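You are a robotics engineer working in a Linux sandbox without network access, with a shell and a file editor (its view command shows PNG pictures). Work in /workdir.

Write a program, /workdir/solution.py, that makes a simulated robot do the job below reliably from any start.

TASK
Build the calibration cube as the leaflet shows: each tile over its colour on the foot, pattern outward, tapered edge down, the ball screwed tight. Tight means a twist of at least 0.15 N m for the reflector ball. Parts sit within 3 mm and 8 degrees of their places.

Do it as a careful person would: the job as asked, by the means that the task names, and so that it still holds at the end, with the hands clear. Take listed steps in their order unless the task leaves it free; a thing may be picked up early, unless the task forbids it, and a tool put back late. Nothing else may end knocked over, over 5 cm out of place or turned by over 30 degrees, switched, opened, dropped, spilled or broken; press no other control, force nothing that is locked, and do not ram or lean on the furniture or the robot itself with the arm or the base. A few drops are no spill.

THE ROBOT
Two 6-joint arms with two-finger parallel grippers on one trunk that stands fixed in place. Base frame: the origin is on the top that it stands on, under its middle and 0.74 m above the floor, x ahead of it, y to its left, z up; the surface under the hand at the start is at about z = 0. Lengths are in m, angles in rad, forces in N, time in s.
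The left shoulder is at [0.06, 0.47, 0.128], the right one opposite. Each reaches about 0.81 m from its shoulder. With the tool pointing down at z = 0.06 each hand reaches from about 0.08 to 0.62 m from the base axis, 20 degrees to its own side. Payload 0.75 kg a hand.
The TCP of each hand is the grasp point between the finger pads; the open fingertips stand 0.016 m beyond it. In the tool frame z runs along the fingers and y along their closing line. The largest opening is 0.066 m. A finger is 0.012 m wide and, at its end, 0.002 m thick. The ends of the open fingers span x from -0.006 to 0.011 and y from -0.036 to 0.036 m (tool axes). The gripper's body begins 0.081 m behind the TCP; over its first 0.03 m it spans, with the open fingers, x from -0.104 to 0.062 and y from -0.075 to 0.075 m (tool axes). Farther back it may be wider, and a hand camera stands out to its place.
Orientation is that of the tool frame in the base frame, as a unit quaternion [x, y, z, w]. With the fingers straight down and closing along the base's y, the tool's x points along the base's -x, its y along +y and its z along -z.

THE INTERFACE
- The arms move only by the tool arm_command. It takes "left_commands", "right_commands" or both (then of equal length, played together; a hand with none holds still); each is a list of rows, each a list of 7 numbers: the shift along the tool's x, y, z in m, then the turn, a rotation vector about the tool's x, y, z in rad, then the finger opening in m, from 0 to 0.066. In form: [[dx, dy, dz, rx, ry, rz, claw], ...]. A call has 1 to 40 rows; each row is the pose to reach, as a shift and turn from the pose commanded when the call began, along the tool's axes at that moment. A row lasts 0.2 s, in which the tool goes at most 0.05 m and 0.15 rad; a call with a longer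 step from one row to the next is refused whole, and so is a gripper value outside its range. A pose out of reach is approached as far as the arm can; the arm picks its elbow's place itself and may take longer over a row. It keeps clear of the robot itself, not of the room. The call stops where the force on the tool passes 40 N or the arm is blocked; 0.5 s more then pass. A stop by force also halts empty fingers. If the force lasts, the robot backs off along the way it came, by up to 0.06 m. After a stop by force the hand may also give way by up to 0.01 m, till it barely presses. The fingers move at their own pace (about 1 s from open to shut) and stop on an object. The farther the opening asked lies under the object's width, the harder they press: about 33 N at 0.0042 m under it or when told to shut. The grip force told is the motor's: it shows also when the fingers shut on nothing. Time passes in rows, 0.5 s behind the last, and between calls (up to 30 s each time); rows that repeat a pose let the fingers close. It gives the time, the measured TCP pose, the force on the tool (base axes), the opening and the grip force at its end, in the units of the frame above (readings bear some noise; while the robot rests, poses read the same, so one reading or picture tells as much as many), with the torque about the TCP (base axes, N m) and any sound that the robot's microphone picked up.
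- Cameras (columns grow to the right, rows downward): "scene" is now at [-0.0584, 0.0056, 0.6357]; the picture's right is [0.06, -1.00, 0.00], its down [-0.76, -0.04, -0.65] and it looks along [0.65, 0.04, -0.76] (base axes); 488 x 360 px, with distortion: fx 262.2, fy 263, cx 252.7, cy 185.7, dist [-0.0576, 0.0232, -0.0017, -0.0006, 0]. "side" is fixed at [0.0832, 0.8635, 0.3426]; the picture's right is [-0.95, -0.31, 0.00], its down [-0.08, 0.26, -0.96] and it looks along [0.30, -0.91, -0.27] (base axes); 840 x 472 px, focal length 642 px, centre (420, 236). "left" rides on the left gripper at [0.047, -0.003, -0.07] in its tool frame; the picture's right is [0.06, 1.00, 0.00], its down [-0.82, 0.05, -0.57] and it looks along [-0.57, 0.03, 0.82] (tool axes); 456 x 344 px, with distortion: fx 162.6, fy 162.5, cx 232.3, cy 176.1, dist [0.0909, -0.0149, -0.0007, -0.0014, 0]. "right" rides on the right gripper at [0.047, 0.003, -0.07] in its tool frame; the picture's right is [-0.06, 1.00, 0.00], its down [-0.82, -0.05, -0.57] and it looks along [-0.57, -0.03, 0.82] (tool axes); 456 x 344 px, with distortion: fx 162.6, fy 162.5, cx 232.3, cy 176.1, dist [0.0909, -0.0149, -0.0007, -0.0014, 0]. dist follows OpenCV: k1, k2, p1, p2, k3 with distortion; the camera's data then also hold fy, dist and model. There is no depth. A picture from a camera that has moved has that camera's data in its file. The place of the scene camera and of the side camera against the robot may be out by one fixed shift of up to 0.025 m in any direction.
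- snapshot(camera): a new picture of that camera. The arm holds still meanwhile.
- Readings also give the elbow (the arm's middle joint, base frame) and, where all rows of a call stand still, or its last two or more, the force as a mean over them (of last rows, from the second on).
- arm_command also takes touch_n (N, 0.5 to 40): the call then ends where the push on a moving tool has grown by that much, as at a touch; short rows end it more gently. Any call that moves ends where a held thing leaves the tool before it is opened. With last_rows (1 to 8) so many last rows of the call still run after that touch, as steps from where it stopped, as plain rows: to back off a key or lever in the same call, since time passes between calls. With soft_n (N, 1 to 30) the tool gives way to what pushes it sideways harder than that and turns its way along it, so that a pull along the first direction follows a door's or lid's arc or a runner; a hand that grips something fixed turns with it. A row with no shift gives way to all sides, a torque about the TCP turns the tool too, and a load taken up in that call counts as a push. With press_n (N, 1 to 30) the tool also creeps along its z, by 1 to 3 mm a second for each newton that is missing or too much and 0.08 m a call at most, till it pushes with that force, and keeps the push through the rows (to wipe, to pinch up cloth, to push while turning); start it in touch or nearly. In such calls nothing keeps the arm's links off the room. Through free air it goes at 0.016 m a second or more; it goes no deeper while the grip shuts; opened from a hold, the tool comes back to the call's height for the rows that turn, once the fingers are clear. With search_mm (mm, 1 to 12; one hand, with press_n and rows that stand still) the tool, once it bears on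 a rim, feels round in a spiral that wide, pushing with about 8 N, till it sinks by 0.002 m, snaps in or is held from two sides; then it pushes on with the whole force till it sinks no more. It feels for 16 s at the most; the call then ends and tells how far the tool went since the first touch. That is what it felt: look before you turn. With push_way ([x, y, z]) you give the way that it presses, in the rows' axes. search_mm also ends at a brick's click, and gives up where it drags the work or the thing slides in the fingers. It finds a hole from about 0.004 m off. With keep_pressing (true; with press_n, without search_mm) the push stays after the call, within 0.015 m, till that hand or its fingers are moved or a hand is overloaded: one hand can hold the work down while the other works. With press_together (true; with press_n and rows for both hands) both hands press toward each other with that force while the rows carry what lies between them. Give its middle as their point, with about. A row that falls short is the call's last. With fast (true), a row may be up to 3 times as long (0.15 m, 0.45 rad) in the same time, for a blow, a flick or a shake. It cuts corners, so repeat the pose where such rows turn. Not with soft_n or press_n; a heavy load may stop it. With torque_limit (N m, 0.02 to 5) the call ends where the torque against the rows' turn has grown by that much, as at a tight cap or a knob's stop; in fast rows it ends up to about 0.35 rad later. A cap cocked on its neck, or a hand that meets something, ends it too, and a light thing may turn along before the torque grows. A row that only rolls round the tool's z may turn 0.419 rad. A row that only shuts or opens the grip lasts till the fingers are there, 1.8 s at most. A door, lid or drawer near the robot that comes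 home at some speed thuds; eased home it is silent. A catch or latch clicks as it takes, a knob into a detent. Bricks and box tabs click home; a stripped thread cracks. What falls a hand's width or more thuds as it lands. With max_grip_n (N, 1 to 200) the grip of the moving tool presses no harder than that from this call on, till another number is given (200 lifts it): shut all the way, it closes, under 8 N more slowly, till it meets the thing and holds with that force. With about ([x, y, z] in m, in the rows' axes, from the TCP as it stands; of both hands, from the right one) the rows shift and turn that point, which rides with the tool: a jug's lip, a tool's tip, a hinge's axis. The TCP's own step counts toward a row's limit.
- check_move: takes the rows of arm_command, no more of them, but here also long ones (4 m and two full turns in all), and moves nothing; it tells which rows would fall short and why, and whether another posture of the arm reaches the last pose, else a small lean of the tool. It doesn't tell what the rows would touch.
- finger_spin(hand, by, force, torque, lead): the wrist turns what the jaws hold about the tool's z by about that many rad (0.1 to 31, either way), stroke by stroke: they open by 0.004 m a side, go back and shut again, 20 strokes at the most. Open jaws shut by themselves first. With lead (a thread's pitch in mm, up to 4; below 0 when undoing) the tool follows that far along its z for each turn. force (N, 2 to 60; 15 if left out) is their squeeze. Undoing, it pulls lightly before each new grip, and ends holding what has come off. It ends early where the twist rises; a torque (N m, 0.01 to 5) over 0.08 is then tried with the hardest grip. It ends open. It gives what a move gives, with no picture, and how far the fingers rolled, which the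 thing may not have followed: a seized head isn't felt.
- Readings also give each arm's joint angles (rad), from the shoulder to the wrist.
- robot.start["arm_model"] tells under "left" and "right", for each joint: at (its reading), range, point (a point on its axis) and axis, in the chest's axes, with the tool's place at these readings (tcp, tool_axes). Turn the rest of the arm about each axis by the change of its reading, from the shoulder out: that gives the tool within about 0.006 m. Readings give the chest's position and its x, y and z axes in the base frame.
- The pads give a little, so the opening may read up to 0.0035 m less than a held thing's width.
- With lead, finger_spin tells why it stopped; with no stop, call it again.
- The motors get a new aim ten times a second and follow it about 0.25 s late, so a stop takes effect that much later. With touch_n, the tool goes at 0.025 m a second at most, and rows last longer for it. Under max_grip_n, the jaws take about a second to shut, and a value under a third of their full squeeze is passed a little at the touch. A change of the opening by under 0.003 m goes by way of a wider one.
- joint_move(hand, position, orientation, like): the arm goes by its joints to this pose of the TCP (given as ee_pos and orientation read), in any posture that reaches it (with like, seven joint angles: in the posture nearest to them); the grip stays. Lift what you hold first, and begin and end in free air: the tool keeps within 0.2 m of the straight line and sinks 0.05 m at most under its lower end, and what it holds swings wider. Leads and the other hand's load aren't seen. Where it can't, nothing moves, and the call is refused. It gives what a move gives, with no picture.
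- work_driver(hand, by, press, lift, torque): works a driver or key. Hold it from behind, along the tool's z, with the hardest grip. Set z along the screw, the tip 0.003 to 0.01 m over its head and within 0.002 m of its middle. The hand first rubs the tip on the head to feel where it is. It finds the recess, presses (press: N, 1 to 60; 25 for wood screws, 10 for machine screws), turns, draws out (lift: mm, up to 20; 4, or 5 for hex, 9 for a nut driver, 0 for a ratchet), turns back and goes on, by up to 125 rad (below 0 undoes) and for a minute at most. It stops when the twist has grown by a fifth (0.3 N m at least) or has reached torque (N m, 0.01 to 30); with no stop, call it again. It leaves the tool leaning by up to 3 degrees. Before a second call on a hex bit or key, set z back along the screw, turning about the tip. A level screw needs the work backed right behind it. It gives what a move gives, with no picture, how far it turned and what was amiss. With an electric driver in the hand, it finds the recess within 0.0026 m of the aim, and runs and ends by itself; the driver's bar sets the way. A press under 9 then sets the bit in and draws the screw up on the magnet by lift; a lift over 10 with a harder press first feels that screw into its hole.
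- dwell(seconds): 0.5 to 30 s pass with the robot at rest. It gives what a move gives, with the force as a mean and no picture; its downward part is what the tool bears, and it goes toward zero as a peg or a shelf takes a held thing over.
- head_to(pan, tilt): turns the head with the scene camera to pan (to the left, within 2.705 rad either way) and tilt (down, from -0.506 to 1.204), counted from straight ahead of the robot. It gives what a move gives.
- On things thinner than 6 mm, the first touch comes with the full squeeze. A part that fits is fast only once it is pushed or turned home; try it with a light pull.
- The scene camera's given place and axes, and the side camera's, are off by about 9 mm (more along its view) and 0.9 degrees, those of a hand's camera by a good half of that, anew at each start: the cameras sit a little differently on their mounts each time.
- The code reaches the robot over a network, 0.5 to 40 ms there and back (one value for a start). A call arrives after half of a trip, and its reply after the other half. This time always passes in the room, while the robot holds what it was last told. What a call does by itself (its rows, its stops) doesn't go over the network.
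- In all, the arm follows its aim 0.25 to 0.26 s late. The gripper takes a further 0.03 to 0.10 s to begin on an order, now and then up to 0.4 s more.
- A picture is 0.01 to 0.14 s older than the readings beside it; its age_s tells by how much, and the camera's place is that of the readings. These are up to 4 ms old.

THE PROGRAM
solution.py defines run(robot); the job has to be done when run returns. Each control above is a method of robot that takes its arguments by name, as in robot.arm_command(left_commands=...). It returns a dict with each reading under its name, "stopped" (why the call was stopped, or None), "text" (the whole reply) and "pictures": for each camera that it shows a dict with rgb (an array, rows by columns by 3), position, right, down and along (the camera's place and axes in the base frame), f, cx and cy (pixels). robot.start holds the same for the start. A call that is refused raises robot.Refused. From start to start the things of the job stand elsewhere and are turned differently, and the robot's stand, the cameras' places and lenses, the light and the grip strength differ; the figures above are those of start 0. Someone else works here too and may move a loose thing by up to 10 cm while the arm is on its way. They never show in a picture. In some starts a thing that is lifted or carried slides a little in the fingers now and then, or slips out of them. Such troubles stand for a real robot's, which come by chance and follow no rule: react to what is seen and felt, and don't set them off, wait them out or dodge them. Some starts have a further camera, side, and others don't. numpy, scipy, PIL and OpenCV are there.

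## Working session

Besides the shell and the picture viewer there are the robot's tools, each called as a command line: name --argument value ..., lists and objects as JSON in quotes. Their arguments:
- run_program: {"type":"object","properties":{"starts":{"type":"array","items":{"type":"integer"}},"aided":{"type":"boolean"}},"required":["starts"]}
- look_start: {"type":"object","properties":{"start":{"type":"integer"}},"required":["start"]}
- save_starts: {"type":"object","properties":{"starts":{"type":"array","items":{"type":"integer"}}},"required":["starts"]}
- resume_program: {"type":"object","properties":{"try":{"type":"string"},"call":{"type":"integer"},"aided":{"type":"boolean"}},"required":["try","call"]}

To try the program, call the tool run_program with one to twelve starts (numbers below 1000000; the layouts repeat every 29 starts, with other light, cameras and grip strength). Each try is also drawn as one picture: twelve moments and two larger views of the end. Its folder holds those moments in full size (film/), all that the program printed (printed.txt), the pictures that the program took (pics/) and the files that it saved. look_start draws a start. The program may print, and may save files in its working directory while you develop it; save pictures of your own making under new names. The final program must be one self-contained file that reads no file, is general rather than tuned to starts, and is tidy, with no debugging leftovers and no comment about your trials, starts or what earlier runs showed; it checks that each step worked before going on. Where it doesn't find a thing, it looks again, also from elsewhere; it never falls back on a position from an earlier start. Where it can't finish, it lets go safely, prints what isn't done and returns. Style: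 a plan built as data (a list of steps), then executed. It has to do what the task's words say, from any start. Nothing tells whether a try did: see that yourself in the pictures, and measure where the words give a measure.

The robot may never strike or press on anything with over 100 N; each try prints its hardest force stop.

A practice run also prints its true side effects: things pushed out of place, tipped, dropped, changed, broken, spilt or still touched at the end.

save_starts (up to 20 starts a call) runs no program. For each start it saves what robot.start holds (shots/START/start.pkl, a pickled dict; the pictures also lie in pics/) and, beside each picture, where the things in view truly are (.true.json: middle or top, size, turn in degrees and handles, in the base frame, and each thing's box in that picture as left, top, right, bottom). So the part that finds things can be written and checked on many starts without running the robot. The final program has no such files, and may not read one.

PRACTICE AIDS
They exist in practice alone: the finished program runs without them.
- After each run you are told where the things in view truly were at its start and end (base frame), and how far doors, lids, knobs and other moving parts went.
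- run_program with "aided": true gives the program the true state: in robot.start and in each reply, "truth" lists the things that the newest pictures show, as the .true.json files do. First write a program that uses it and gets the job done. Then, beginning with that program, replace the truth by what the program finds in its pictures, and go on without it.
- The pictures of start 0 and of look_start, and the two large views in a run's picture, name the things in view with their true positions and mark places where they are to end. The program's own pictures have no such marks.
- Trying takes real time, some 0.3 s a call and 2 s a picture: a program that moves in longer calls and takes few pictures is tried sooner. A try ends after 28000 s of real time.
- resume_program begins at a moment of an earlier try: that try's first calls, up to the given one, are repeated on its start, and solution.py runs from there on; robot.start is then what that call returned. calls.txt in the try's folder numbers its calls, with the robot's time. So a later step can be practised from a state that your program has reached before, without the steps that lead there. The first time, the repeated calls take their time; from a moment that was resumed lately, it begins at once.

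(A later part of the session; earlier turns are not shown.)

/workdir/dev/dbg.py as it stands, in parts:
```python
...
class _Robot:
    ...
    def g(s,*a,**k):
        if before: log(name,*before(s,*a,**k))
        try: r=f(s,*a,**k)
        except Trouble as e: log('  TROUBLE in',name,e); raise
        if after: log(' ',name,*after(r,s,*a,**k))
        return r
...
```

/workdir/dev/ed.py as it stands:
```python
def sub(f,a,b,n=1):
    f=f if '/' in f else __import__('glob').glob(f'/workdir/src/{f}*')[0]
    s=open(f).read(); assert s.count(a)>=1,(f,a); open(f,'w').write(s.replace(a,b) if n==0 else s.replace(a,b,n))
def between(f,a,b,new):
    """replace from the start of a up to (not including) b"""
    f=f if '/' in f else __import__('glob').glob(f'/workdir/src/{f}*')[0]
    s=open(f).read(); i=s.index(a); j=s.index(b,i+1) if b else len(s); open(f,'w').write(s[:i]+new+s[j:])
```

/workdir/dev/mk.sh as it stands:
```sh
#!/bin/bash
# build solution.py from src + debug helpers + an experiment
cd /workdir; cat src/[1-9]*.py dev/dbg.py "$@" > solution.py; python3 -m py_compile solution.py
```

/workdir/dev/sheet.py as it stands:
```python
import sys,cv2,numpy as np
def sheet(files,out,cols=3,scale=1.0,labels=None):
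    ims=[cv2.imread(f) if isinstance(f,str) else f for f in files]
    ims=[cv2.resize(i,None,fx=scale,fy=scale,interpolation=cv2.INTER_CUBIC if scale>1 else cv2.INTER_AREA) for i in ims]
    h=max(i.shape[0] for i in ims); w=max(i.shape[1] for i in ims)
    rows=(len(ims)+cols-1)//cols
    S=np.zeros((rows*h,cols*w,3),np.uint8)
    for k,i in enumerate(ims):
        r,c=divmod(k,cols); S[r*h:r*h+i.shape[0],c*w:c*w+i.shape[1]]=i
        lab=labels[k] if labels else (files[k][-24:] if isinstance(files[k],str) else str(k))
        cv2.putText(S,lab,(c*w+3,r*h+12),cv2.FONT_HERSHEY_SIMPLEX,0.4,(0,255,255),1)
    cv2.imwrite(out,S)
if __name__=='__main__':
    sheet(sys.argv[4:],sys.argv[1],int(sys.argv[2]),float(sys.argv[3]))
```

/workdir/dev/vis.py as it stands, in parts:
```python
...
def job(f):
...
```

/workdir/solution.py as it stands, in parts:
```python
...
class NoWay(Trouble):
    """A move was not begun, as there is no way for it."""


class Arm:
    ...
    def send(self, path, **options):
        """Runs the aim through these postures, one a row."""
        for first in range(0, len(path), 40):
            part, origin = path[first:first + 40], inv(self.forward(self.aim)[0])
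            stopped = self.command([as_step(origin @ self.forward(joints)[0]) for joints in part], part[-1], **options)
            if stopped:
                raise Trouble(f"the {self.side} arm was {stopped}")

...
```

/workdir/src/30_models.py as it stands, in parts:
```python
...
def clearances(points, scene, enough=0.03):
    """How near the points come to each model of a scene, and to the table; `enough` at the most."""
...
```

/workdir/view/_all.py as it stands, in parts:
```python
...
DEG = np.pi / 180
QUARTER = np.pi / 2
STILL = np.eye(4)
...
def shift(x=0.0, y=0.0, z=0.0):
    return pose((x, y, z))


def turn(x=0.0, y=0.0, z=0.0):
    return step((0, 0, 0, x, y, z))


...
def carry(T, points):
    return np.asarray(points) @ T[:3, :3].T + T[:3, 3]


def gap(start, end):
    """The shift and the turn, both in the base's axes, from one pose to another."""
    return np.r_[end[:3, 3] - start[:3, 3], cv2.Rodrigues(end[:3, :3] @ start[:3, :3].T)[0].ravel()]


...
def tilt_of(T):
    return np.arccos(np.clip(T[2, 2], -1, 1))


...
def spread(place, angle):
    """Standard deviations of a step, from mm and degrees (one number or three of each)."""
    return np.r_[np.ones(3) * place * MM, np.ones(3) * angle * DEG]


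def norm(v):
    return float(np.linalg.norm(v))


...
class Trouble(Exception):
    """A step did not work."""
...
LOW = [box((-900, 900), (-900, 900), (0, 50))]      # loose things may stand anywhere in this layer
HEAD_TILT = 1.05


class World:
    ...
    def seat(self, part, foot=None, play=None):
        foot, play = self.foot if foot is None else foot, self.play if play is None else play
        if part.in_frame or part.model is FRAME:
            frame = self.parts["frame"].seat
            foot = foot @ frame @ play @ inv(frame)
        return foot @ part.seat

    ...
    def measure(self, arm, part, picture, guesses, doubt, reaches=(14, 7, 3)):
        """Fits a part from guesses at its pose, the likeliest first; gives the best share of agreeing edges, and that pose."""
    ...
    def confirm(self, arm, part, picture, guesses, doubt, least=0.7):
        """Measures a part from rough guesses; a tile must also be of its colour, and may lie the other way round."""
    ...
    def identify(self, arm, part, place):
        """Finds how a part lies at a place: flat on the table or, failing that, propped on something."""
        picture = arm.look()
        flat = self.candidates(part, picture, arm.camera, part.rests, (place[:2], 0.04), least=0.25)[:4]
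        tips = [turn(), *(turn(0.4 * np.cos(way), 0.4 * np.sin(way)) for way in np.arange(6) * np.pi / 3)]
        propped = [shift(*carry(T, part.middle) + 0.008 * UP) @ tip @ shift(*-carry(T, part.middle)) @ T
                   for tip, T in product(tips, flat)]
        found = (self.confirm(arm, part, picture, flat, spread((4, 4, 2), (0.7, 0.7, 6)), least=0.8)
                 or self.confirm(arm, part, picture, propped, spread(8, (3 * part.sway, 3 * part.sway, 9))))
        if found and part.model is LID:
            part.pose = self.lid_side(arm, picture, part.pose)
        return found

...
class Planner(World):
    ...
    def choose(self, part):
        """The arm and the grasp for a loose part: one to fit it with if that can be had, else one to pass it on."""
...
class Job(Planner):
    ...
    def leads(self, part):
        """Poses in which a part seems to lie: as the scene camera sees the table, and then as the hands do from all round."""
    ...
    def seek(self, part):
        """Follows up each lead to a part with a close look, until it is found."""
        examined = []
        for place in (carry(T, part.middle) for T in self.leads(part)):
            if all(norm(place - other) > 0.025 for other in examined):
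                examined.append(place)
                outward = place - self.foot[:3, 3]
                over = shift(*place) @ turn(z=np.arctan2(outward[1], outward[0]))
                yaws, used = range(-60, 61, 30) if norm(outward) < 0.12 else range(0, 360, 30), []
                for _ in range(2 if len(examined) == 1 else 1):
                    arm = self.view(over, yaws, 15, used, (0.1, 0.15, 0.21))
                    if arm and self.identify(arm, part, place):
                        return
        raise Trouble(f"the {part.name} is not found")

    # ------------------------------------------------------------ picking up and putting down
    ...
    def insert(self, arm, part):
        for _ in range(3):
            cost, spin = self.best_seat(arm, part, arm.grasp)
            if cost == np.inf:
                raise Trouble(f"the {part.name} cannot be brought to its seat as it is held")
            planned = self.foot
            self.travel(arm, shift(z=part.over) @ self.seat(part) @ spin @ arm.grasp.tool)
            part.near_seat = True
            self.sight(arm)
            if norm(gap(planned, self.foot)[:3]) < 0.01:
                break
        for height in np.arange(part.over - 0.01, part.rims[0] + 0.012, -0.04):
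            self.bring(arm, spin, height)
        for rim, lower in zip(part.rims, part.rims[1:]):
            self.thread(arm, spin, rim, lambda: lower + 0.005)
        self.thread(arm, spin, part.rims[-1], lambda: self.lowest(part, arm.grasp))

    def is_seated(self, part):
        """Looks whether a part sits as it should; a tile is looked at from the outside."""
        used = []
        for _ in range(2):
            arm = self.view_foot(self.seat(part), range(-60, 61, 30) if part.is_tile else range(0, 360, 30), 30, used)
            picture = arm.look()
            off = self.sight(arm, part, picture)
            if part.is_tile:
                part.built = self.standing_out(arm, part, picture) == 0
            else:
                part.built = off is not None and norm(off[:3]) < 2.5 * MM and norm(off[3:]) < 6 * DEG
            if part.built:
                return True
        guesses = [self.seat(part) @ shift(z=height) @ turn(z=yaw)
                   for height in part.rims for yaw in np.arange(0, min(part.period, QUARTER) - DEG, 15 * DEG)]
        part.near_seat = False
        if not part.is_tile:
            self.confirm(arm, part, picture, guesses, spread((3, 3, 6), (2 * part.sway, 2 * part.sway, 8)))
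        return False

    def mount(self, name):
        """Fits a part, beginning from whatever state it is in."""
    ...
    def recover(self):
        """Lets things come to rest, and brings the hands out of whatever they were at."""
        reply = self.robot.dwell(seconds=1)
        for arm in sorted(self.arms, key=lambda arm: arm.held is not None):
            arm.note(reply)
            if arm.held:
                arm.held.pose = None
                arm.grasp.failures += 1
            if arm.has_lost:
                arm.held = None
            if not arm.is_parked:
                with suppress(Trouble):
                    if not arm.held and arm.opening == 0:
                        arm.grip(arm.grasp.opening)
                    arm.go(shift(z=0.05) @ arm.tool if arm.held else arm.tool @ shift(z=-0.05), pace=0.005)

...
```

View /workdir/view/a.png

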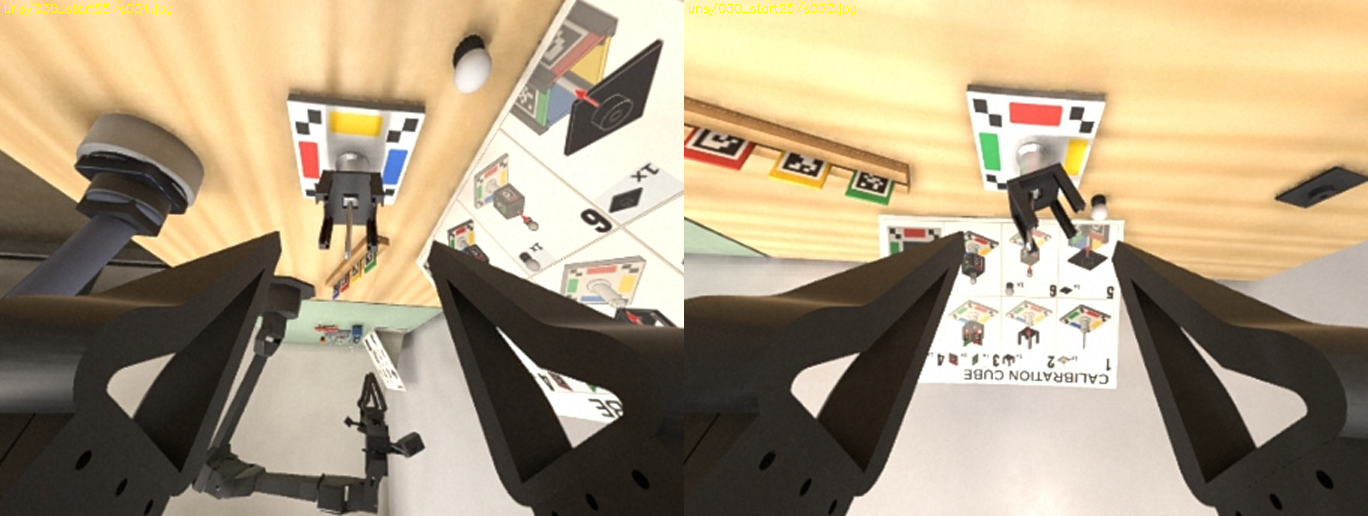

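```bash
cd /workdir && python3 - <<'E'
import sys; sys.path.insert(0,'dev')
from ed import *
sub('60','''HEAD_TILT = 1.05
''','''HEAD_TILT = 1.05
TIPS = [STILL, *(turn(0.4 * np.cos(way), 0.4 * np.sin(way)) for way in np.arange(6) * np.pi / 3)]     # of a propped part
''')
sub('60','''        tips = [turn(), *(turn(0.4 * np.cos(way), 0.4 * np.sin(way)) for way in np.arange(6) * np.pi / 3)]
''','')
sub('60','for tip, T in product(tips, flat)]','for tip, T in product(TIPS, flat)]')
sub('70','''        guesses = [self.seat(part) @ shift(z=height) @ turn(z=yaw)
                   for height in part.rims for yaw in np.arange(0, min(part.period, QUARTER) - DEG, 15 * DEG)]
        part.near_seat = False
        if not part.is_tile:
            self.confirm(arm, part, picture, guesses, spread((3, 3, 6), (2 * part.sway, 2 * part.sway, 8)))
''','''        part.near_seat = False
        if not part.is_tile:                # it may be caught on the rod
            guesses = [self.seat(part) @ shift(z=height) @ tip @ turn(z=yaw)
                       for tip, height, yaw in product(TIPS, part.rims, np.arange(0, part.period - DEG, 22.5 * DEG))]
            self.confirm(arm, part, picture, guesses, spread((3, 3, 6), (2 * part.sway, 2 * part.sway, 8)))
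''')
sub('70','''            if arm.has_lost:
                arm.held = None
''','''            if arm.has_lost:
                arm.held.near_seat = norm(gap(self.seat(arm.held), arm.tool @ arm.hold)[:2]) < 0.08
                arm.held = None
''')
sub('70','''        examined = []
        for place in (carry(T, part.middle) for T in self.leads(part)):
            if all(norm(place - other) > 0.025 for other in examined):
                examined.append(place)
''','''        examined = []
        for place in (carry(T, part.middle) for T in self.leads(part)):
            if all(norm(place - other) > 0.025 for other in examined) and clearances(place[None], self.fixtures)[:-1].min() > 0.02:
                examined.append(place)
''')
sub('70','''        raise Trouble(f"the {part.name} is not found")
''','''        part.near_seat = True
        raise Trouble(f"the {part.name} is not found")
''')
E
cat > view/t.py <<'E'
exec(open('/workdir/dev/vis.py').read())
for n in ('031','032'):
    J=job(f'runs/030_start25/s{n}.pkl'); part=J.parts['frame']; t=time.time()
    guesses=[J.seat(part)@shift(z=h)@tip@turn(z=y) for tip,h,y in product(TIPS,part.rims,np.arange(0,part.period-DEG,22.5*DEG))]
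    sh,T=J.measure(J.arm,part,J.pic,guesses,spread((3,3,6),(6,6,8)))
    print(sh,carry(T,part.middle),tilt_of(T)/DEG,time.time()-t,J.seat(part)[:3,3])
    part.pose=T
    try: a,g=J.choose(part); print(a.side,g.cost,g.passing)
    except Trouble as e: print(e)
print(clearances(np.array([[-.009,-.383,.028]]),J.fixtures))
E
python3 view/t.py; grep -n "candidates" runs/030_start25/log.txt | cut -c1-200 | head -8
```

```text
1.0 [0.24  0.042 0.091] 25.49369854926259 0.7422542572021484 [0.241 0.027 0.06 ]
left 0 False
0.9722222222222222 [0.239 0.042 0.091] 25.531524733963728 0.7102344036102295 [0.241 0.028 0.06 ]
left 0 False
[0.03  0.03  0.006 0.03  0.03  0.028]
39:[  20    62]   candidates frame [154.  190.4  28. ]t0 [279.5 410.1  28. ]t0 [139.3 190.4  28. ]t0 [139.3 190.4  28. ]t0
40:[  20    62]   candidates blue tile [ 229.3 -366.8   32.1]t0 [261.9 374.7  32.1]t0
41:[  20    62]   candidates yellow tile [ 270.3 -238.4   32.1]t0 [ 269.8 -235.3   32.1]t0
42:[  20    62]   candidates red tile [ 249.8 -302.6   32.1]t0
43:[  20    62]   candidates green tile [ 290.4 -174.7   32.1]t0 [262.2 374.6  32.1]t0 [590.1 533.1  32.1]t0 [261.9 374.7  32.1]t0
44:[  20    62]   candidates lid [283.7 408.    9.5]t0 [283.7 408.    9.5]t0 [279.5 385.    9.5]t0 [279.5 385.    9.5]t0
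45:[  20    62]   candidates ball [325.5 132.3  19. ]t0 [133.  200.2  19. ]t0
66:[  40   130]   candidates frame [224.5  93.6  29.3]t90 [256.5 378.7  28. ]t180 [225.7  92.6  29.3]t90 [256.5 378.7  28. ]t180
```

```bash
cd /workdir && python3 - <<'E'
import sys; sys.path.insert(0,'dev')
from ed import *
sub('70',' and clearances(place[None], self.fixtures)[:-1].min() > 0.02:',':')
sub('40','"""A move was not begun, as there is no way for it."""','"""There is no way for a move; nothing was touched."""')
sub('40','''                raise Trouble(f"the {self.side} arm was {stopped}")''','''                raise (Trouble if self.reply["stopped"] else NoWay)(f"the {self.side} arm was {stopped}")''')
E
cat src/20_edges.py; cat src/[1-9]*.py > solution.py; python3 -m py_compile solution.py
```

```text
# ---------------------------------------------------------------- pictures and model fitting

PAINT = {"wood": (200, 170, 118), "white": (195, 197, 197), "black": (45, 45, 47),
         "red": (185, 55, 52), "green": (55, 138, 74), "blue": (56, 88, 168),
         "yellow": (205, 168, 35), "holder": (170, 125, 85), "ball": (150, 160, 175)}


def has_wood_hue(rgb):
    hue = rgb / (rgb.sum(-1, keepdims=True) + 1) - np.divide(PAINT["wood"], sum(PAINT["wood"]))
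    return np.linalg.norm(hue, axis=-1) < 0.06


class Picture:
    """A camera's picture, freed of lens distortion and enlarged twice."""

    def __init__(self, data):
        raw = np.asarray(data["rgb"], np.float32)
        lens = np.array([[data["f"], 0, data["cx"]], [0, data.get("fy", data["f"]), data["cy"]], [0, 0, 1]])
        self.f, self.centre = 2 * data["f"], np.array([2 * data["cx"] + 0.5, 2 * data["cy"] + 0.5])
        ideal = np.array([[self.f, 0, self.centre[0]], [0, self.f, self.centre[1]], [0, 0, 1]])
        height, width = raw.shape[:2]
        u, v = cv2.initUndistortRectifyMap(lens, np.array(data.get("dist", np.zeros(5)), float), None, ideal,
                                           (2 * width, 2 * height), cv2.CV_32FC1)
        self.rgb = cv2.remap(raw, u, v, cv2.INTER_CUBIC, borderMode=cv2.BORDER_REPLICATE).clip(0, 255)
        self.valid = (u > 1) & (u < width - 2) & (v > 1) & (v < height - 2)
        axes = np.array([data["right"], data["down"], data["along"]], float).T
        self.stated = pose(data["position"], Rotation.from_matrix(axes).as_matrix())
        self.wood, self.open = wood_of(self), self.valid.astype(np.float32)

    def project(self, points):
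        return self.centre + self.f * points[..., :2] / np.maximum(points[..., 2:], 1e-3)

    def rays(self, pixels):
        flat = (np.asarray(pixels, float) - self.centre) / self.f
        return np.concatenate([flat, np.ones_like(flat[..., :1])], -1)

    def shows(self, pixels):
        u, v = np.round(pixels).astype(int).T
        height, width = self.valid.shape
        return (u >= 0) & (u < width) & (v >= 0) & (v < height) & self.valid[v.clip(0, height - 1), u.clip(0, width - 1)]

    def sample(self, pixels):
        return cv2.remap(self.rgb, pixels.astype(np.float32), None, cv2.INTER_LINEAR, borderMode=cv2.BORDER_REPLICATE)

    def paints(self, pixels):
        """The colours at these pixels, freed of the light's cast."""
        return self.sample(pixels) / self.wood * PAINT["wood"]

    def cover(self, model, T):
        """Leaves out of all searching what this model, posed in the camera, hides."""
        for solid in model:
            pixels = self.project(carry(T, solid.corners)).clip(-5000, 5000)
            cv2.fillConvexPoly(self.open, cv2.convexHull(pixels.astype(np.int32)), 0)


class Solid:
    """A convex piece of a model. Without a paint it only hides what lies behind it."""

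    def __init__(self, corners, paint=None, traced=True):
        self.corners, self.paint, self.traced = np.array(corners, float), paint, traced and paint is not None
        planes = ConvexHull(self.corners).equations
        self.planes = planes[np.unique(planes.round(6), axis=0, return_index=True)[1]]
        self.middle = self.corners.mean(0)
        self.radius = np.linalg.norm(self.corners - self.middle, axis=1).max()

    def moved(self, T):
        return Solid(carry(T, self.corners), self.paint, self.traced)


def cast(scene, rays):
    """Depth and colour of the first solid along each ray; a scene lists (model, pose in the camera)."""
    depth = np.full(len(rays), np.inf)
    colour = np.tile(np.array(PAINT["wood"], float), (len(rays), 1))
    length = np.linalg.norm(rays, axis=1)
    for model, T in scene:
        eye, ways = inv(T)[:3, 3], rays @ T[:3, :3]
        for solid in model:
            to = solid.middle - eye
            near = np.flatnonzero(to @ to - (ways @ to / length) ** 2 < solid.radius ** 2)
            if not len(near):
                continue
            slope = ways[near] @ solid.planes[:, :3].T
            at = -(solid.planes[:, :3] @ eye + solid.planes[:, 3]) / np.where(slope == 0, 1e-12, slope)
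            enter, leave = np.where(slope < 0, at, 0).max(1), np.where(slope >= 0, at, np.inf).min(1)
            hit = (enter < leave) & (enter < depth[near])
            depth[near[hit]] = enter[hit]
            colour[near[hit]] = PAINT.get(solid.paint, np.nan)
    return depth, colour


def outline(picture, model, T, spacing):
    """Points along the outlines of a model's solids, with their outward normals in the picture."""
    points, normals, colours = [np.zeros((0, 3))], [np.zeros((0, 2))], [np.zeros((0, 3))]
    for solid in model:
        seen = carry(T, solid.corners)
        if not solid.traced or seen[:, 2].min() < 5 * MM:
            continue
        pixels = picture.project(seen)
        ring = cv2.convexHull(pixels.astype(np.float32), returnPoints=False).ravel()
        for a, b in zip(ring, np.roll(ring, -1)):
            side = pixels[b] - pixels[a]
            length = np.hypot(*side)
            if length < 1.5:
                continue
            count = min(max(int(length / spacing), 1), 200)
            share = (np.arange(count)[:, None] + 0.5) / count
            share = share * seen[a, 2] / (share * seen[a, 2] + (1 - share) * seen[b, 2])
            points.append(solid.corners[a] + share * (solid.corners[b] - solid.corners[a]))
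            normals.append(np.tile([side[1] / length, -side[0] / length], (count, 1)))
            colours.append(np.tile(PAINT[solid.paint], (count, 1)))
    return np.vstack(points), np.vstack(normals), np.vstack(colours)


def trace(picture, scene, index, reach, spacing=4.0):
    """Looks for the visible edges of one model of a scene, up to `reach` pixels from where they should be.

    Gives the model's points, the normals, each edge's place along its normal, and whether it was found.
    """
    model, T = scene[index]
    points, normals, own = outline(picture, model, T, spacing)
    seen = carry(T, points)
    pixels = picture.project(seen)
    keep = picture.shows(pixels - 4 * normals) & picture.shows(pixels + 4 * normals)
    points, normals, own, seen, pixels = (a[keep] for a in (points, normals, own, seen, pixels))
    if not len(points):
        return points, normals, np.zeros(0), np.zeros(0, bool)
    along = normals[:, ::-1] * [1, -1]
    probes = [pixels + a * normals + b * along for a, b in ((-0.3, 0), (-3, 0), (0.6, 0), (3.5, 0), (2, 2.5), (2, -2.5))]
    depth, colour = cast(scene, picture.rays(np.vstack(probes)))
    depth, colour = depth.reshape(6, -1), colour.reshape(6, -1, 3)
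    beyond = picture.paints((pixels + (reach + 3) * normals)[None])[0]
    off_table = np.isinf(depth[2]) & ~has_wood_hue(beyond) & (np.linalg.norm(beyond - own, axis=1) > 50)
    contrast = np.where(off_table[:, None], beyond, colour[2]) - own
    keep = ((colour[:2] == own).all((0, 2)) & (colour[3:] == colour[2]).all((0, 2))
            & (depth[2] > seen[:, 2] - 1.5 * MM) & (np.linalg.norm(contrast, axis=1) > 50))
    points, normals, pixels, along, contrast = (a[keep] for a in (points, normals, pixels, along, contrast))
    if not len(points):
        return points, normals, np.zeros(0), np.zeros(0, bool)
    offsets = np.arange(-reach - 3, reach + 4)
    line = pixels[:, None] + offsets[:, None] * normals[:, None]
    profile = sum(picture.sample(line + b * along[:, None]) for b in (-1.5, 0, 1.5)) / 3
    size = np.linalg.norm(contrast, axis=1)
    profile = np.einsum("ijk,ik->ij", profile, contrast / size[:, None])
    rise = profile[:, 4:] + profile[:, 3:-1] - profile[:, 1:-3] - profile[:, :-4]
    offsets, rows = offsets[2:-2], np.arange(len(points))
    peaks = (rise[:, 1:-1] >= rise[:, :-2]) & (rise[:, 1:-1] > rise[:, 2:])
    merit = peaks * np.minimum(rise[:, 1:-1], size[:, None]) / (1 + (offsets[1:-1] / reach) ** 2)
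    best = merit.argmax(1) + 1
    before, top, after = rise[rows, best - 1], rise[rows, best], rise[rows, best + 1]
    found = peaks[rows, best - 1] & (top > 0.16 * size)
    fine = offsets[best] + 0.5 * (after - before) / np.maximum(2 * top - before - after, 1e-6)
    return points, normals, np.einsum("ij,ij->i", pixels, normals) + np.where(found, fine, 0), found


@dataclass
class Fit:
    """The parameters that fit best, and for each fitted model how many of its edge points agree."""
    x: np.ndarray
    error: np.ndarray
    agreeing: list = field(default_factory=list)
    expected: list = field(default_factory=list)
    rms: float = 0.0

    def share(self, k=0):
        return self.agreeing[k] / max(self.expected[k], 1)

    def good(self, k=0, share=0.7, points=25):
        return self.share(k) >= share and self.agreeing[k] >= points


def fit(views, prior, reaches=(14, 7, 3), start=None):
    """Fits parameters x, of standard deviations `prior` about zero, so that models lie on their edges.

    views(x) lists (picture, scene, number of leading models of that scene that are fitted).
    """
    x = np.zeros(len(prior)) if start is None else np.array(start, float)
    prior = np.r_[prior, 0.3]
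    x = np.r_[x, 0.0]                   # the last parameter is the blur's spread of bright over dark, in pixels
    for reach in reaches:
        edges = [(v, k, *trace(picture, scene, k, reach, 4.0 if reach < 10 else 6.0))
                 for v, (picture, scene, count) in enumerate(views(x[:-1])) for k in range(count)]
        found = np.concatenate([edge[5] for edge in edges])

        def misses(x):
            shown = views(x[:-1])
            return np.concatenate([np.einsum("ij,ij->i", shown[v][0].project(carry(shown[v][1][k][1], points)), normals) - at
                                   for v, k, points, normals, at, _ in edges]) + x[-1]

        slopes = np.array([misses(x + d) - misses(x) for d in np.diag(prior * 1e-3)]).T * 1e3
        for scale in np.geomspace(max(reach * 0.7, 1.2), max(reach * 0.2, 0.7), 6):
            miss = misses(x)
            weight = found / (1 + (miss / scale) ** 2) ** 2 / scale ** 2
            certainty = slopes.T @ (slopes * weight[:, None]) + np.eye(len(x))
            x = x - prior * np.linalg.solve(certainty, slopes.T @ (weight * miss) + x / prior)
    miss = misses(x)
    agree = found & (np.abs(miss) < 1.3)
    parts = np.split(agree, np.cumsum([len(edge[5]) for edge in edges])[:-1])
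    return Fit(x[:-1], (prior * np.sqrt(np.diag(np.linalg.inv(certainty))))[:-1], [int(p.sum()) for p in parts],
               [len(p) for p in parts], float(np.sqrt(np.mean(miss[agree] ** 2))) if agree.any() else 0.0)
```

run_program --starts '[40,41,42]'

```text
start 40: the program ran to its end; ended at 995 s after 428 calls; force stops 0; side effects: none; picture: runs/031_start40/film.png
truly, at the start (base frame, m): cube frame middle [0.245, 0.304, 0.028], turned -92.0 degrees; red marker tile middle [0.21, -0.263, 0.031], turned -85.0 degrees; green marker tile middle [0.197, -0.131, 0.031], turned -85.0 degrees; blue marker tile middle [0.216, -0.328, 0.031], turned -85.0 degrees; yellow marker tile middle [0.203, -0.197, 0.031], turned -85.0 degrees; cube lid middle [0.272, 0.21, 0.009], turned -119.0 degrees; reflector ball middle [0.355, 0.24, 0.019], turned -70.0 degrees; calibration cube leaflet middle [0.527, 0.127, 0.133], turned -89.0 degrees; target foot middle [0.288, 0.028, 0.069], turned -90.0 degrees; tile holder middle [0.207, -0.23, 0.009], turned -85.0 degrees
truly, at the end (base frame, m): cube frame middle [0.288, 0.028, 0.088], turned -2.0 degrees; red marker tile middle [0.263, 0.029, 0.091], turned -92.0 degrees; green marker tile middle [0.288, 0.003, 0.091], turned -1.0 degrees; blue marker tile middle [0.313, 0.028, 0.091], turned 88.0 degrees; yellow marker tile middle [0.289, 0.054, 0.091], turned 178.0 degrees; cube lid middle [0.288, 0.028, 0.122], turned -92.0 degrees; reflector ball middle [0.288, 0.028, 0.15], turned 139.0 degrees; tile holder middle [0.202, -0.231, 0.009], turned -85.0 degrees
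Could not put the frame on the foot: the frame has to be taken anew.
Could not slide the blue tile in: the right arm cannot reach [0.313 0.027 0.204].
The cube is built.

start 41: the program ran to its end; ended at 1418 s after 389 calls; force stops 0; side effects: none; picture: runs/031_start41/film.png
truly, at the start (base frame, m): cube frame middle [0.387, 0.157, 0.028], turned -80.0 degrees; red marker tile middle [0.255, -0.281, 0.031], turned -97.0 degrees; green marker tile middle [0.27, -0.15, 0.031], turned -97.0 degrees; blue marker tile middle [0.247, -0.347, 0.031], turned -97.0 degrees; yellow marker tile middle [0.263, -0.216, 0.031], turned -97.0 degrees; cube lid middle [0.37, -0.121, 0.009], turned 102.0 degrees; reflector ball middle [0.294, 0.171, 0.019], turned -13.0 degrees; tile holder middle [0.259, -0.248, 0.009], turned -97.0 degrees; target foot middle [0.338, 0.028, 0.069], turned -90.0 degrees; calibration cube leaflet middle [0.6, 0.047, 0.133], turned -90.0 degrees
truly, at the end (base frame, m): cube frame middle [0.338, 0.028, 0.088], turned -89.0 degrees; red marker tile middle [0.313, 0.028, 0.091], turned -89.0 degrees; green marker tile middle [0.338, 0.003, 0.091], turned 1.0 degrees; blue marker tile middle [0.246, -0.347, 0.031], turned -97.0 degrees; yellow marker tile middle [0.263, -0.216, 0.031], turned -97.0 degrees; cube lid middle [0.37, -0.121, 0.009], turned 102.0 degrees; reflector ball middle [0.294, 0.171, 0.019], turned -13.0 degrees; tile holder middle [0.259, -0.248, 0.009], turned -97.0 degrees
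Could not slide the red tile in: the frame is no longer seen in its seat.
Could not slide the yellow tile in: the yellow tile is not where it seems to be.
Could not slide the yellow tile in: the yellow tile is not where it seems to be.
Could not slide the yellow tile in: the yellow tile is not where it seems to be.
Could not slide the yellow tile in: the yellow tile is not where it seems to be.
Could not slide the yellow tile in: the yellow tile is not where it seems to be.
Could not slide the yellow tile in: the yellow tile is not where it seems to be.
Not done: slide the yellow tile in; slide the blue tile in; put the lid on; set the ball on the rod; screw the ball tight; take the hands away

start 42: the program ran to its end; ended at 774 s after 344 calls; force stops 0; side effects: none; picture: runs/031_start42/film.png
truly, at the start (base frame, m): cube frame middle [0.254, 0.103, 0.028], turned -19.0 degrees; red marker tile middle [0.244, -0.302, 0.031], turned -99.0 degrees; green marker tile middle [0.263, -0.171, 0.031], turned -99.0 degrees; blue marker tile middle [0.234, -0.367, 0.031], turned -99.0 degrees; yellow marker tile middle [0.254, -0.237, 0.031], turned -99.0 degrees; cube lid middle [0.134, -0.009, 0.009], turned -32.0 degrees; reflector ball middle [0.299, 0.221, 0.019], turned 62.0 degrees; calibration cube leaflet middle [0.501, 0.037, 0.133], turned -99.0 degrees; tile holder middle [0.249, -0.269, 0.009], turned -99.0 degrees; target foot middle [0.288, -0.022, 0.069], turned -90.0 degrees
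truly, at the end (base frame, m): cube frame middle [0.288, -0.022, 0.088], turned -1.0 degrees; red marker tile middle [0.263, -0.021, 0.091], turned -91.0 degrees; green marker tile middle [0.288, -0.047, 0.091], turned -1.0 degrees; blue marker tile middle [0.313, -0.022, 0.091], turned 89.0 degrees; yellow marker tile middle [0.289, 0.004, 0.091], turned 179.0 degrees; cube lid middle [0.288, -0.022, 0.122], turned -91.0 degrees; reflector ball middle [0.288, -0.022, 0.15], turned 121.0 degrees; tile holder middle [0.243, -0.269, 0.009], turned -99.0 degrees
The cube is built.
```

```bash
cd /workdir && rm -rf src_v031 && cp -r src src_v031 && dev/mk.sh && ls runs/031_start41 | head
```

```text
calls.txt
film
film.png
pics
printed.txt
solution.py
```

run_program --starts '[41,40,43,44,45,46]' --aided true

```text
start 41: the program ran to its end; ended at 940 s after 402 calls; force stops 0; side effects: none; picture: runs/032_start41/film.png
truly, at the start (base frame, m): cube frame middle [0.387, 0.157, 0.028], turned -80.0 degrees; red marker tile middle [0.255, -0.281, 0.031], turned -97.0 degrees; green marker tile middle [0.27, -0.15, 0.031], turned -97.0 degrees; blue marker tile middle [0.247, -0.347, 0.031], turned -97.0 degrees; yellow marker tile middle [0.263, -0.216, 0.031], turned -97.0 degrees; cube lid middle [0.37, -0.121, 0.009], turned 102.0 degrees; reflector ball middle [0.294, 0.171, 0.019], turned -13.0 degrees; tile holder middle [0.259, -0.248, 0.009], turned -97.0 degrees; target foot middle [0.338, 0.028, 0.069], turned -90.0 degrees; calibration cube leaflet middle [0.6, 0.047, 0.133], turned -90.0 degrees
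truly, at the end (base frame, m): cube frame middle [0.338, 0.028, 0.088], turned -90.0 degrees; red marker tile middle [0.313, 0.028, 0.091], turned -90.0 degrees; green marker tile middle [0.338, 0.002, 0.091], turned 0.0 degrees; blue marker tile middle [0.363, 0.028, 0.091], turned 90.0 degrees; yellow marker tile middle [0.337, 0.053, 0.091], turned -179.0 degrees; cube lid middle [0.338, 0.029, 0.122], turned 0.0 degrees; reflector ball middle [0.338, 0.028, 0.15], turned -133.0 degrees; tile holder middle [0.256, -0.248, 0.009], turned -97.0 degrees
Could not screw the ball tight: the left hand does not get to its place.
The cube is built.

start 40: the program ran to its end; ended at 797 s after 362 calls; force stops 0; side effects: none; picture: runs/032_start40/film.png
truly, at the start (base frame, m): cube frame middle [0.245, 0.304, 0.028], turned -92.0 degrees; red marker tile middle [0.21, -0.263, 0.031], turned -85.0 degrees; green marker tile middle [0.197, -0.131, 0.031], turned -85.0 degrees; blue marker tile middle [0.216, -0.328, 0.031], turned -85.0 degrees; yellow marker tile middle [0.203, -0.197, 0.031], turned -85.0 degrees; cube lid middle [0.272, 0.21, 0.009], turned -119.0 degrees; reflector ball middle [0.355, 0.24, 0.019], turned -70.0 degrees; calibration cube leaflet middle [0.527, 0.127, 0.133], turned -89.0 degrees; target foot middle [0.288, 0.028, 0.069], turned -90.0 degrees; tile holder middle [0.207, -0.23, 0.009], turned -85.0 degrees
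truly, at the end (base frame, m): cube frame middle [0.287, 0.028, 0.088], turned 180.0 degrees; red marker tile middle [0.262, 0.028, 0.091], turned -90.0 degrees; green marker tile middle [0.287, 0.003, 0.091], turned 0.0 degrees; blue marker tile middle [0.313, 0.028, 0.091], turned 90.0 degrees; yellow marker tile middle [0.288, 0.053, 0.091], turned 180.0 degrees; cube lid middle [0.287, 0.028, 0.122], turned -91.0 degrees; reflector ball middle [0.288, 0.028, 0.15], turned 65.0 degrees; tile holder middle [0.203, -0.231, 0.009], turned -85.0 degrees
The cube is built.

start 43: the program ran to its end; ended at 1126 s after 331 calls; force stops 0; side effects: none; picture: runs/032_start43/film.png
truly, at the start (base frame, m): cube frame middle [0.183, 0.238, 0.028], turned 171.0 degrees; red marker tile middle [0.169, -0.285, 0.031], turned -103.0 degrees; green marker tile middle [0.199, -0.157, 0.031], turned -103.0 degrees; blue marker tile middle [0.153, -0.35, 0.031], turned -103.0 degrees; yellow marker tile middle [0.184, -0.221, 0.031], turned -103.0 degrees; cube lid middle [-0.02, 0.154, 0.009], turned -127.0 degrees; reflector ball middle [0.098, 0.201, 0.019], turned 72.0 degrees; calibration cube leaflet middle [0.433, 0.02, 0.133], turned -93.0 degrees; target foot middle [0.188, 0.028, 0.069], turned -90.0 degrees; tile holder middle [0.176, -0.253, 0.009], turned -103.0 degrees
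truly, at the end (base frame, m): cube frame middle [0.188, 0.028, 0.088], turned 89.0 degrees; red marker tile middle [0.163, 0.029, 0.091], turned -91.0 degrees; green marker tile middle [0.188, 0.003, 0.091], turned -1.0 degrees; blue marker tile middle [0.353, -0.3, 0.002], turned 179.0 degrees; yellow marker tile middle [0.189, 0.053, 0.091], turned 179.0 degrees; cube lid middle [-0.02, 0.154, 0.009], turned -127.0 degrees; reflector ball middle [0.098, 0.201, 0.019], turned 72.0 degrees; tile holder middle [0.174, -0.253, 0.009], turned -104.0 degrees
Could not slide the blue tile in: the blue tile is not where it seems to be.
Could not slide the blue tile in: the blue tile is not where it seems to be.
Could not slide the blue tile in: the blue tile is not where it seems to be.
Could not slide the blue tile in: the right arm was short of its aim.
Could not slide the blue tile in: the frame is no longer seen in its seat.
Could not slide the blue tile in: the frame is no longer seen in its seat.
Not done: slide the blue tile in; put the lid on; set the ball on the rod; screw the ball tight; take the hands away

start 44: the program ran to its end; ended at 950 s after 413 calls; force stops 0; side effects: none; picture: runs/032_start44/film.png
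truly, at the start (base frame, m): cube frame middle [0.172, 0.153, 0.028], turned -26.0 degrees; red marker tile middle [0.248, -0.346, 0.031], turned -106.0 degrees; green marker tile middle [0.283, -0.218, 0.031], turned -106.0 degrees; blue marker tile middle [0.23, -0.409, 0.031], turned -106.0 degrees; yellow marker tile middle [0.266, -0.282, 0.031], turned -106.0 degrees; cube lid middle [0.427, 0.211, 0.009], turned 133.0 degrees; reflector ball middle [0.119, 0.009, 0.019], turned 99.0 degrees; calibration cube leaflet middle [0.456, -0.122, 0.133], turned -98.0 degrees; target foot middle [0.238, -0.022, 0.069], turned -90.0 degrees; tile holder middle [0.257, -0.314, 0.009], turned -106.0 degrees
truly, at the end (base frame, m): cube frame middle [0.237, -0.019, 0.088], turned 0.0 degrees; red marker tile middle [0.211, -0.02, 0.091], turned -90.0 degrees; green marker tile middle [0.237, -0.045, 0.091], turned 0.0 degrees; blue marker tile middle [0.262, -0.019, 0.091], turned 90.0 degrees; yellow marker tile middle [0.237, 0.006, 0.091], turned -180.0 degrees; cube lid middle [0.237, -0.019, 0.122], turned 90.0 degrees; reflector ball middle [0.237, -0.019, 0.15], turned -94.0 degrees; tile holder middle [0.25, -0.313, 0.009], turned -106.0 degrees; calibration cube leaflet middle [0.456, -0.122, 0.133], turned -98.0 degrees
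Could not set the ball on the rod: the ball is not seen in its seat.
Could not set the ball on the rod: the ball is not seen in the fingers.
Could not set the ball on the rod: the ball has to be taken anew.
The cube is built.

start 45: the program ran to its end; ended at 463 s after 178 calls; force stops 0; side effects: mc tile blue is still touched; picture: runs/032_start45/film.png
truly, at the start (base frame, m): cube frame middle [0.076, 0.223, 0.028], turned 38.0 degrees; red marker tile middle [0.295, -0.199, 0.031], turned -76.0 degrees; green marker tile middle [0.264, -0.071, 0.031], turned -76.0 degrees; blue marker tile middle [0.311, -0.263, 0.031], turned -76.0 degrees; yellow marker tile middle [0.279, -0.135, 0.031], turned -76.0 degrees; cube lid middle [0.296, 0.251, 0.009], turned -157.0 degrees; reflector ball middle [0.214, 0.215, 0.019], turned -125.0 degrees; calibration cube leaflet middle [0.483, 0.079, 0.133], turned -96.0 degrees; tile holder middle [0.287, -0.167, 0.009], turned -76.0 degrees; target foot middle [0.238, 0.078, 0.069], turned -90.0 degrees
truly, at the end (base frame, m): cube frame middle [0.238, 0.078, 0.088], turned 1.0 degrees; red marker tile middle [0.213, 0.078, 0.091], turned -89.0 degrees; green marker tile middle [0.239, 0.053, 0.091], turned 1.0 degrees; blue marker tile middle [0.511, -0.301, 0.266], turned 100.0 degrees; yellow marker tile middle [0.237, 0.103, 0.091], turned -178.0 degrees; cube lid middle [0.296, 0.251, 0.009], turned -157.0 degrees; reflector ball middle [0.214, 0.215, 0.019], turned -125.0 degrees; tile holder middle [0.284, -0.168, 0.009], turned -76.0 degrees; calibration cube leaflet middle [0.483, 0.079, 0.133], turned -96.0 degrees
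Could not slide the blue tile in: the right arm cannot reach [0.3 0.1 0.2].
Could not slide the blue tile in: the right arm has no free way.
Could not slide the blue tile in: the right arm has no free way.
Could not slide the blue tile in: the right arm has no free way.
Could not slide the blue tile in: the right arm has no free way.
Could not slide the blue tile in: the right arm has no free way.
Not done: slide the blue tile in; put the lid on; set the ball on the rod; screw the ball tight; take the hands away

start 46: the program ran to its end; ended at 898 s after 391 calls; force stops 0; side effects: none; picture: runs/032_start46/film.png
truly, at the start (base frame, m): cube frame middle [0.154, 0.083, 0.028], turned -9.0 degrees; red marker tile middle [0.252, -0.345, 0.031], turned -100.0 degrees; green marker tile middle [0.276, -0.215, 0.031], turned -100.0 degrees; blue marker tile middle [0.24, -0.41, 0.031], turned -100.0 degrees; yellow marker tile middle [0.264, -0.28, 0.031], turned -100.0 degrees; cube lid middle [0.295, 0.231, 0.009], turned 155.0 degrees; reflector ball middle [0.357, 0.061, 0.019], turned 3.0 degrees; target foot middle [0.338, -0.072, 0.069], turned -90.0 degrees; calibration cube leaflet middle [0.52, 0.036, 0.133], turned -90.0 degrees; tile holder middle [0.258, -0.312, 0.009], turned -100.0 degrees
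truly, at the end (base frame, m): cube frame middle [0.338, -0.072, 0.088], turned -90.0 degrees; red marker tile middle [0.313, -0.072, 0.091], turned -90.0 degrees; green marker tile middle [0.338, -0.097, 0.091], turned 0.0 degrees; blue marker tile middle [0.363, -0.072, 0.091], turned 89.0 degrees; yellow marker tile middle [0.339, -0.047, 0.091], turned 180.0 degrees; cube lid middle [0.338, -0.072, 0.122], turned -90.0 degrees; reflector ball middle [0.338, -0.072, 0.15], turned -72.0 degrees; tile holder middle [0.255, -0.312, 0.009], turned -100.0 degrees; target foot middle [0.338, -0.072, 0.069], turned -90.0 degrees
Could not put the lid on: the lid slipped out of the fingers.
The cube is built.
```

```bash
cd /workdir; awk '/===== 5/{p=1} p' runs/032_start45/log.txt | cut -c1-210 | head -70
```

```text
[ 153   395] ===== 5 slide the blue tile in
[ 153   395]   choose blue tile right  cost 2.2 [ -3.5   0.   46.4   0.  150.   -0. ] lean 30 slant 30
[ 155   406]   travel right [  32.   20.   90.   11.   95. -161.]
[ 156   406]      measure s061 blue tile 1 0.93 [ 0.8 -0.1  0.   0.3  0.1  0.5] mid [ 309.6 -260.7   32.2] tilt 0
[ 156   406]   way_round [0. 0. 0. 0. 0. 0.]
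[ 156   406]      measure s061 blue tile 1 0.93 [-0.  0.  0.  0.  0. -0.] mid [ 309.6 -260.7   32.2] tilt 0
[ 158   411]      measure s062 blue tile 1 0.92 [ 0.2 -0.3  0.2 -0.1  0.  -0.1] mid [ 309.9 -261.    32.4] tilt 0
[ 160   415]      measure s063 blue tile 1 0.95 [ 0.1  0.1  0.1 -0.   0.1  0.2] mid [ 310.  -260.9   32.5] tilt 0
[ 161   419]   settle [-0.1 -0.9 -1.3 -0.   0.4 -0.2]
[ 162   420]   take blue tile F [0.9, -0.2, 3.1] Mz 0.0 w 42.5
[ 163   424]       TRUTH blue marker tile [0.308, -0.263, 0.05] yaw -76.0 tilt 1
[ 163   424]       TRUTH tile holder [0.284, -0.168, 0.009] yaw -76.0 tilt 0
[ 164   426]       TRUTH blue marker tile [0.306, -0.264, 0.077] yaw -76.0 tilt 2
[ 165   426]      measure s064 blue tile 27 0.88 [-0.3 -0.2 -0.  -0.3  0.4 -0. ] mid [ 306.1 -262.1   78.9] tilt 2
[ 165   426]   check_hold True [ -4.1   0.   47.5   0.  150.4  -0. ]
[ 166   434]       TRUTH blue marker tile [0.277, 0.059, 0.175] yaw 101.0 tilt 8
[ 167   435]       TRUTH blue marker tile [0.261, 0.08, 0.184] yaw 91.0 tilt 2
[ 167   435]   travel right [ 80.  52.  16. -28. 100.  71.]
[ 168   435]      fit s065 13/41 134/144 73/121 [-2.9  1.6 -1.6 -1.2  0.4  0.6] [-0.5 -0.2 -1.7 -0.8  0.3  0.2] [ 0.5  0.1 -0.6  0.2 -0.7  0.2]
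[ 169   440]       TRUTH blue marker tile [0.26, 0.074, 0.158] yaw 90.0 tilt 2
[ 170   440]      fit s066 21/31 143/143 22/135 [ 1.2 -0.3  2.2  1.8 -0.1 -0.7] [ 0.1 -0.4  0.5  0.2 -0.2  2.7] [-0.3 -0.   0.5  0.1 -0.   0.2]
[ 170   440]      fit s066 23/26 144/146 119/126 [ 1.6 -6.   2.4  0.4  0.1  0.1] [ 0.   0.1 -0.1  0.1 -0.   1.3] [ 0.1  0.  -0.2  0.1  0.   0.2]
[ 170   440]   bring 75.0  seen [-3.5 -6.3 66.6 -1.8  0.7 -2. ] F [1.0, 5.3, 2.4] Mz 0.02 w 42.5
[ 170   440]   TROUBLE in bring the right arm cannot reach [0.3 0.1 0.2]
[ 170   440] recover
[ 171   442] ===== 5 slide the blue tile in
[ 172   442]      measure s067 blue tile 27 0.98 [ 0.6 -0.  -0.4 -0.  -0.  -0. ] mid [259.3  73.5 158.3] tilt 2
[ 172   442]   check_hold True [ -3.   -0.1  47.2  -0.6 151.    0.2]
[ 172   442]   TROUBLE in travel the right arm has no free way
[ 172   442]   TROUBLE in set_down the right arm has no free way
[ 172   442]   TROUBLE in hand_over the right arm has no free way
[ 172   442] recover
[ 173   445] ===== 5 slide the blue tile in
[ 173   445]   TROUBLE in travel the right arm has no free way
[ 173   445]   TROUBLE in set_down the right arm has no free way
[ 173   445] recover
[ 174   448] ===== 5 slide the blue tile in
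[ 174   448]   TROUBLE in travel the right arm has no free way
[ 174   448]   TROUBLE in set_down the right arm has no free way
[ 174   448] recover
[ 175   451] ===== 5 slide the blue tile in
[ 175   451]   TROUBLE in travel the right arm has no free way
[ 175   451]   TROUBLE in set_down the right arm has no free way
[ 175   451] recover
[ 176   454] ===== 5 slide the blue tile in
[ 176   454]   TROUBLE in travel the right arm has no free way
[ 176   454]   TROUBLE in set_down the right arm has no free way
[ 176   454] recover
[ 177   456]   TROUBLE in travel the right arm has no free way
[ 177   456]   TROUBLE in set_down the right arm has no free way
[ 178   463]       TRUTH blue marker tile [0.511, -0.301, 0.266] yaw 100.0 tilt 29
[ 178   463]    !! arm_command stopped in row 21 (right hand): the arm was blocked (hand on something outside); the commanded pose is now the measured one []
[ 178   463] END cpu 69.793826466
```

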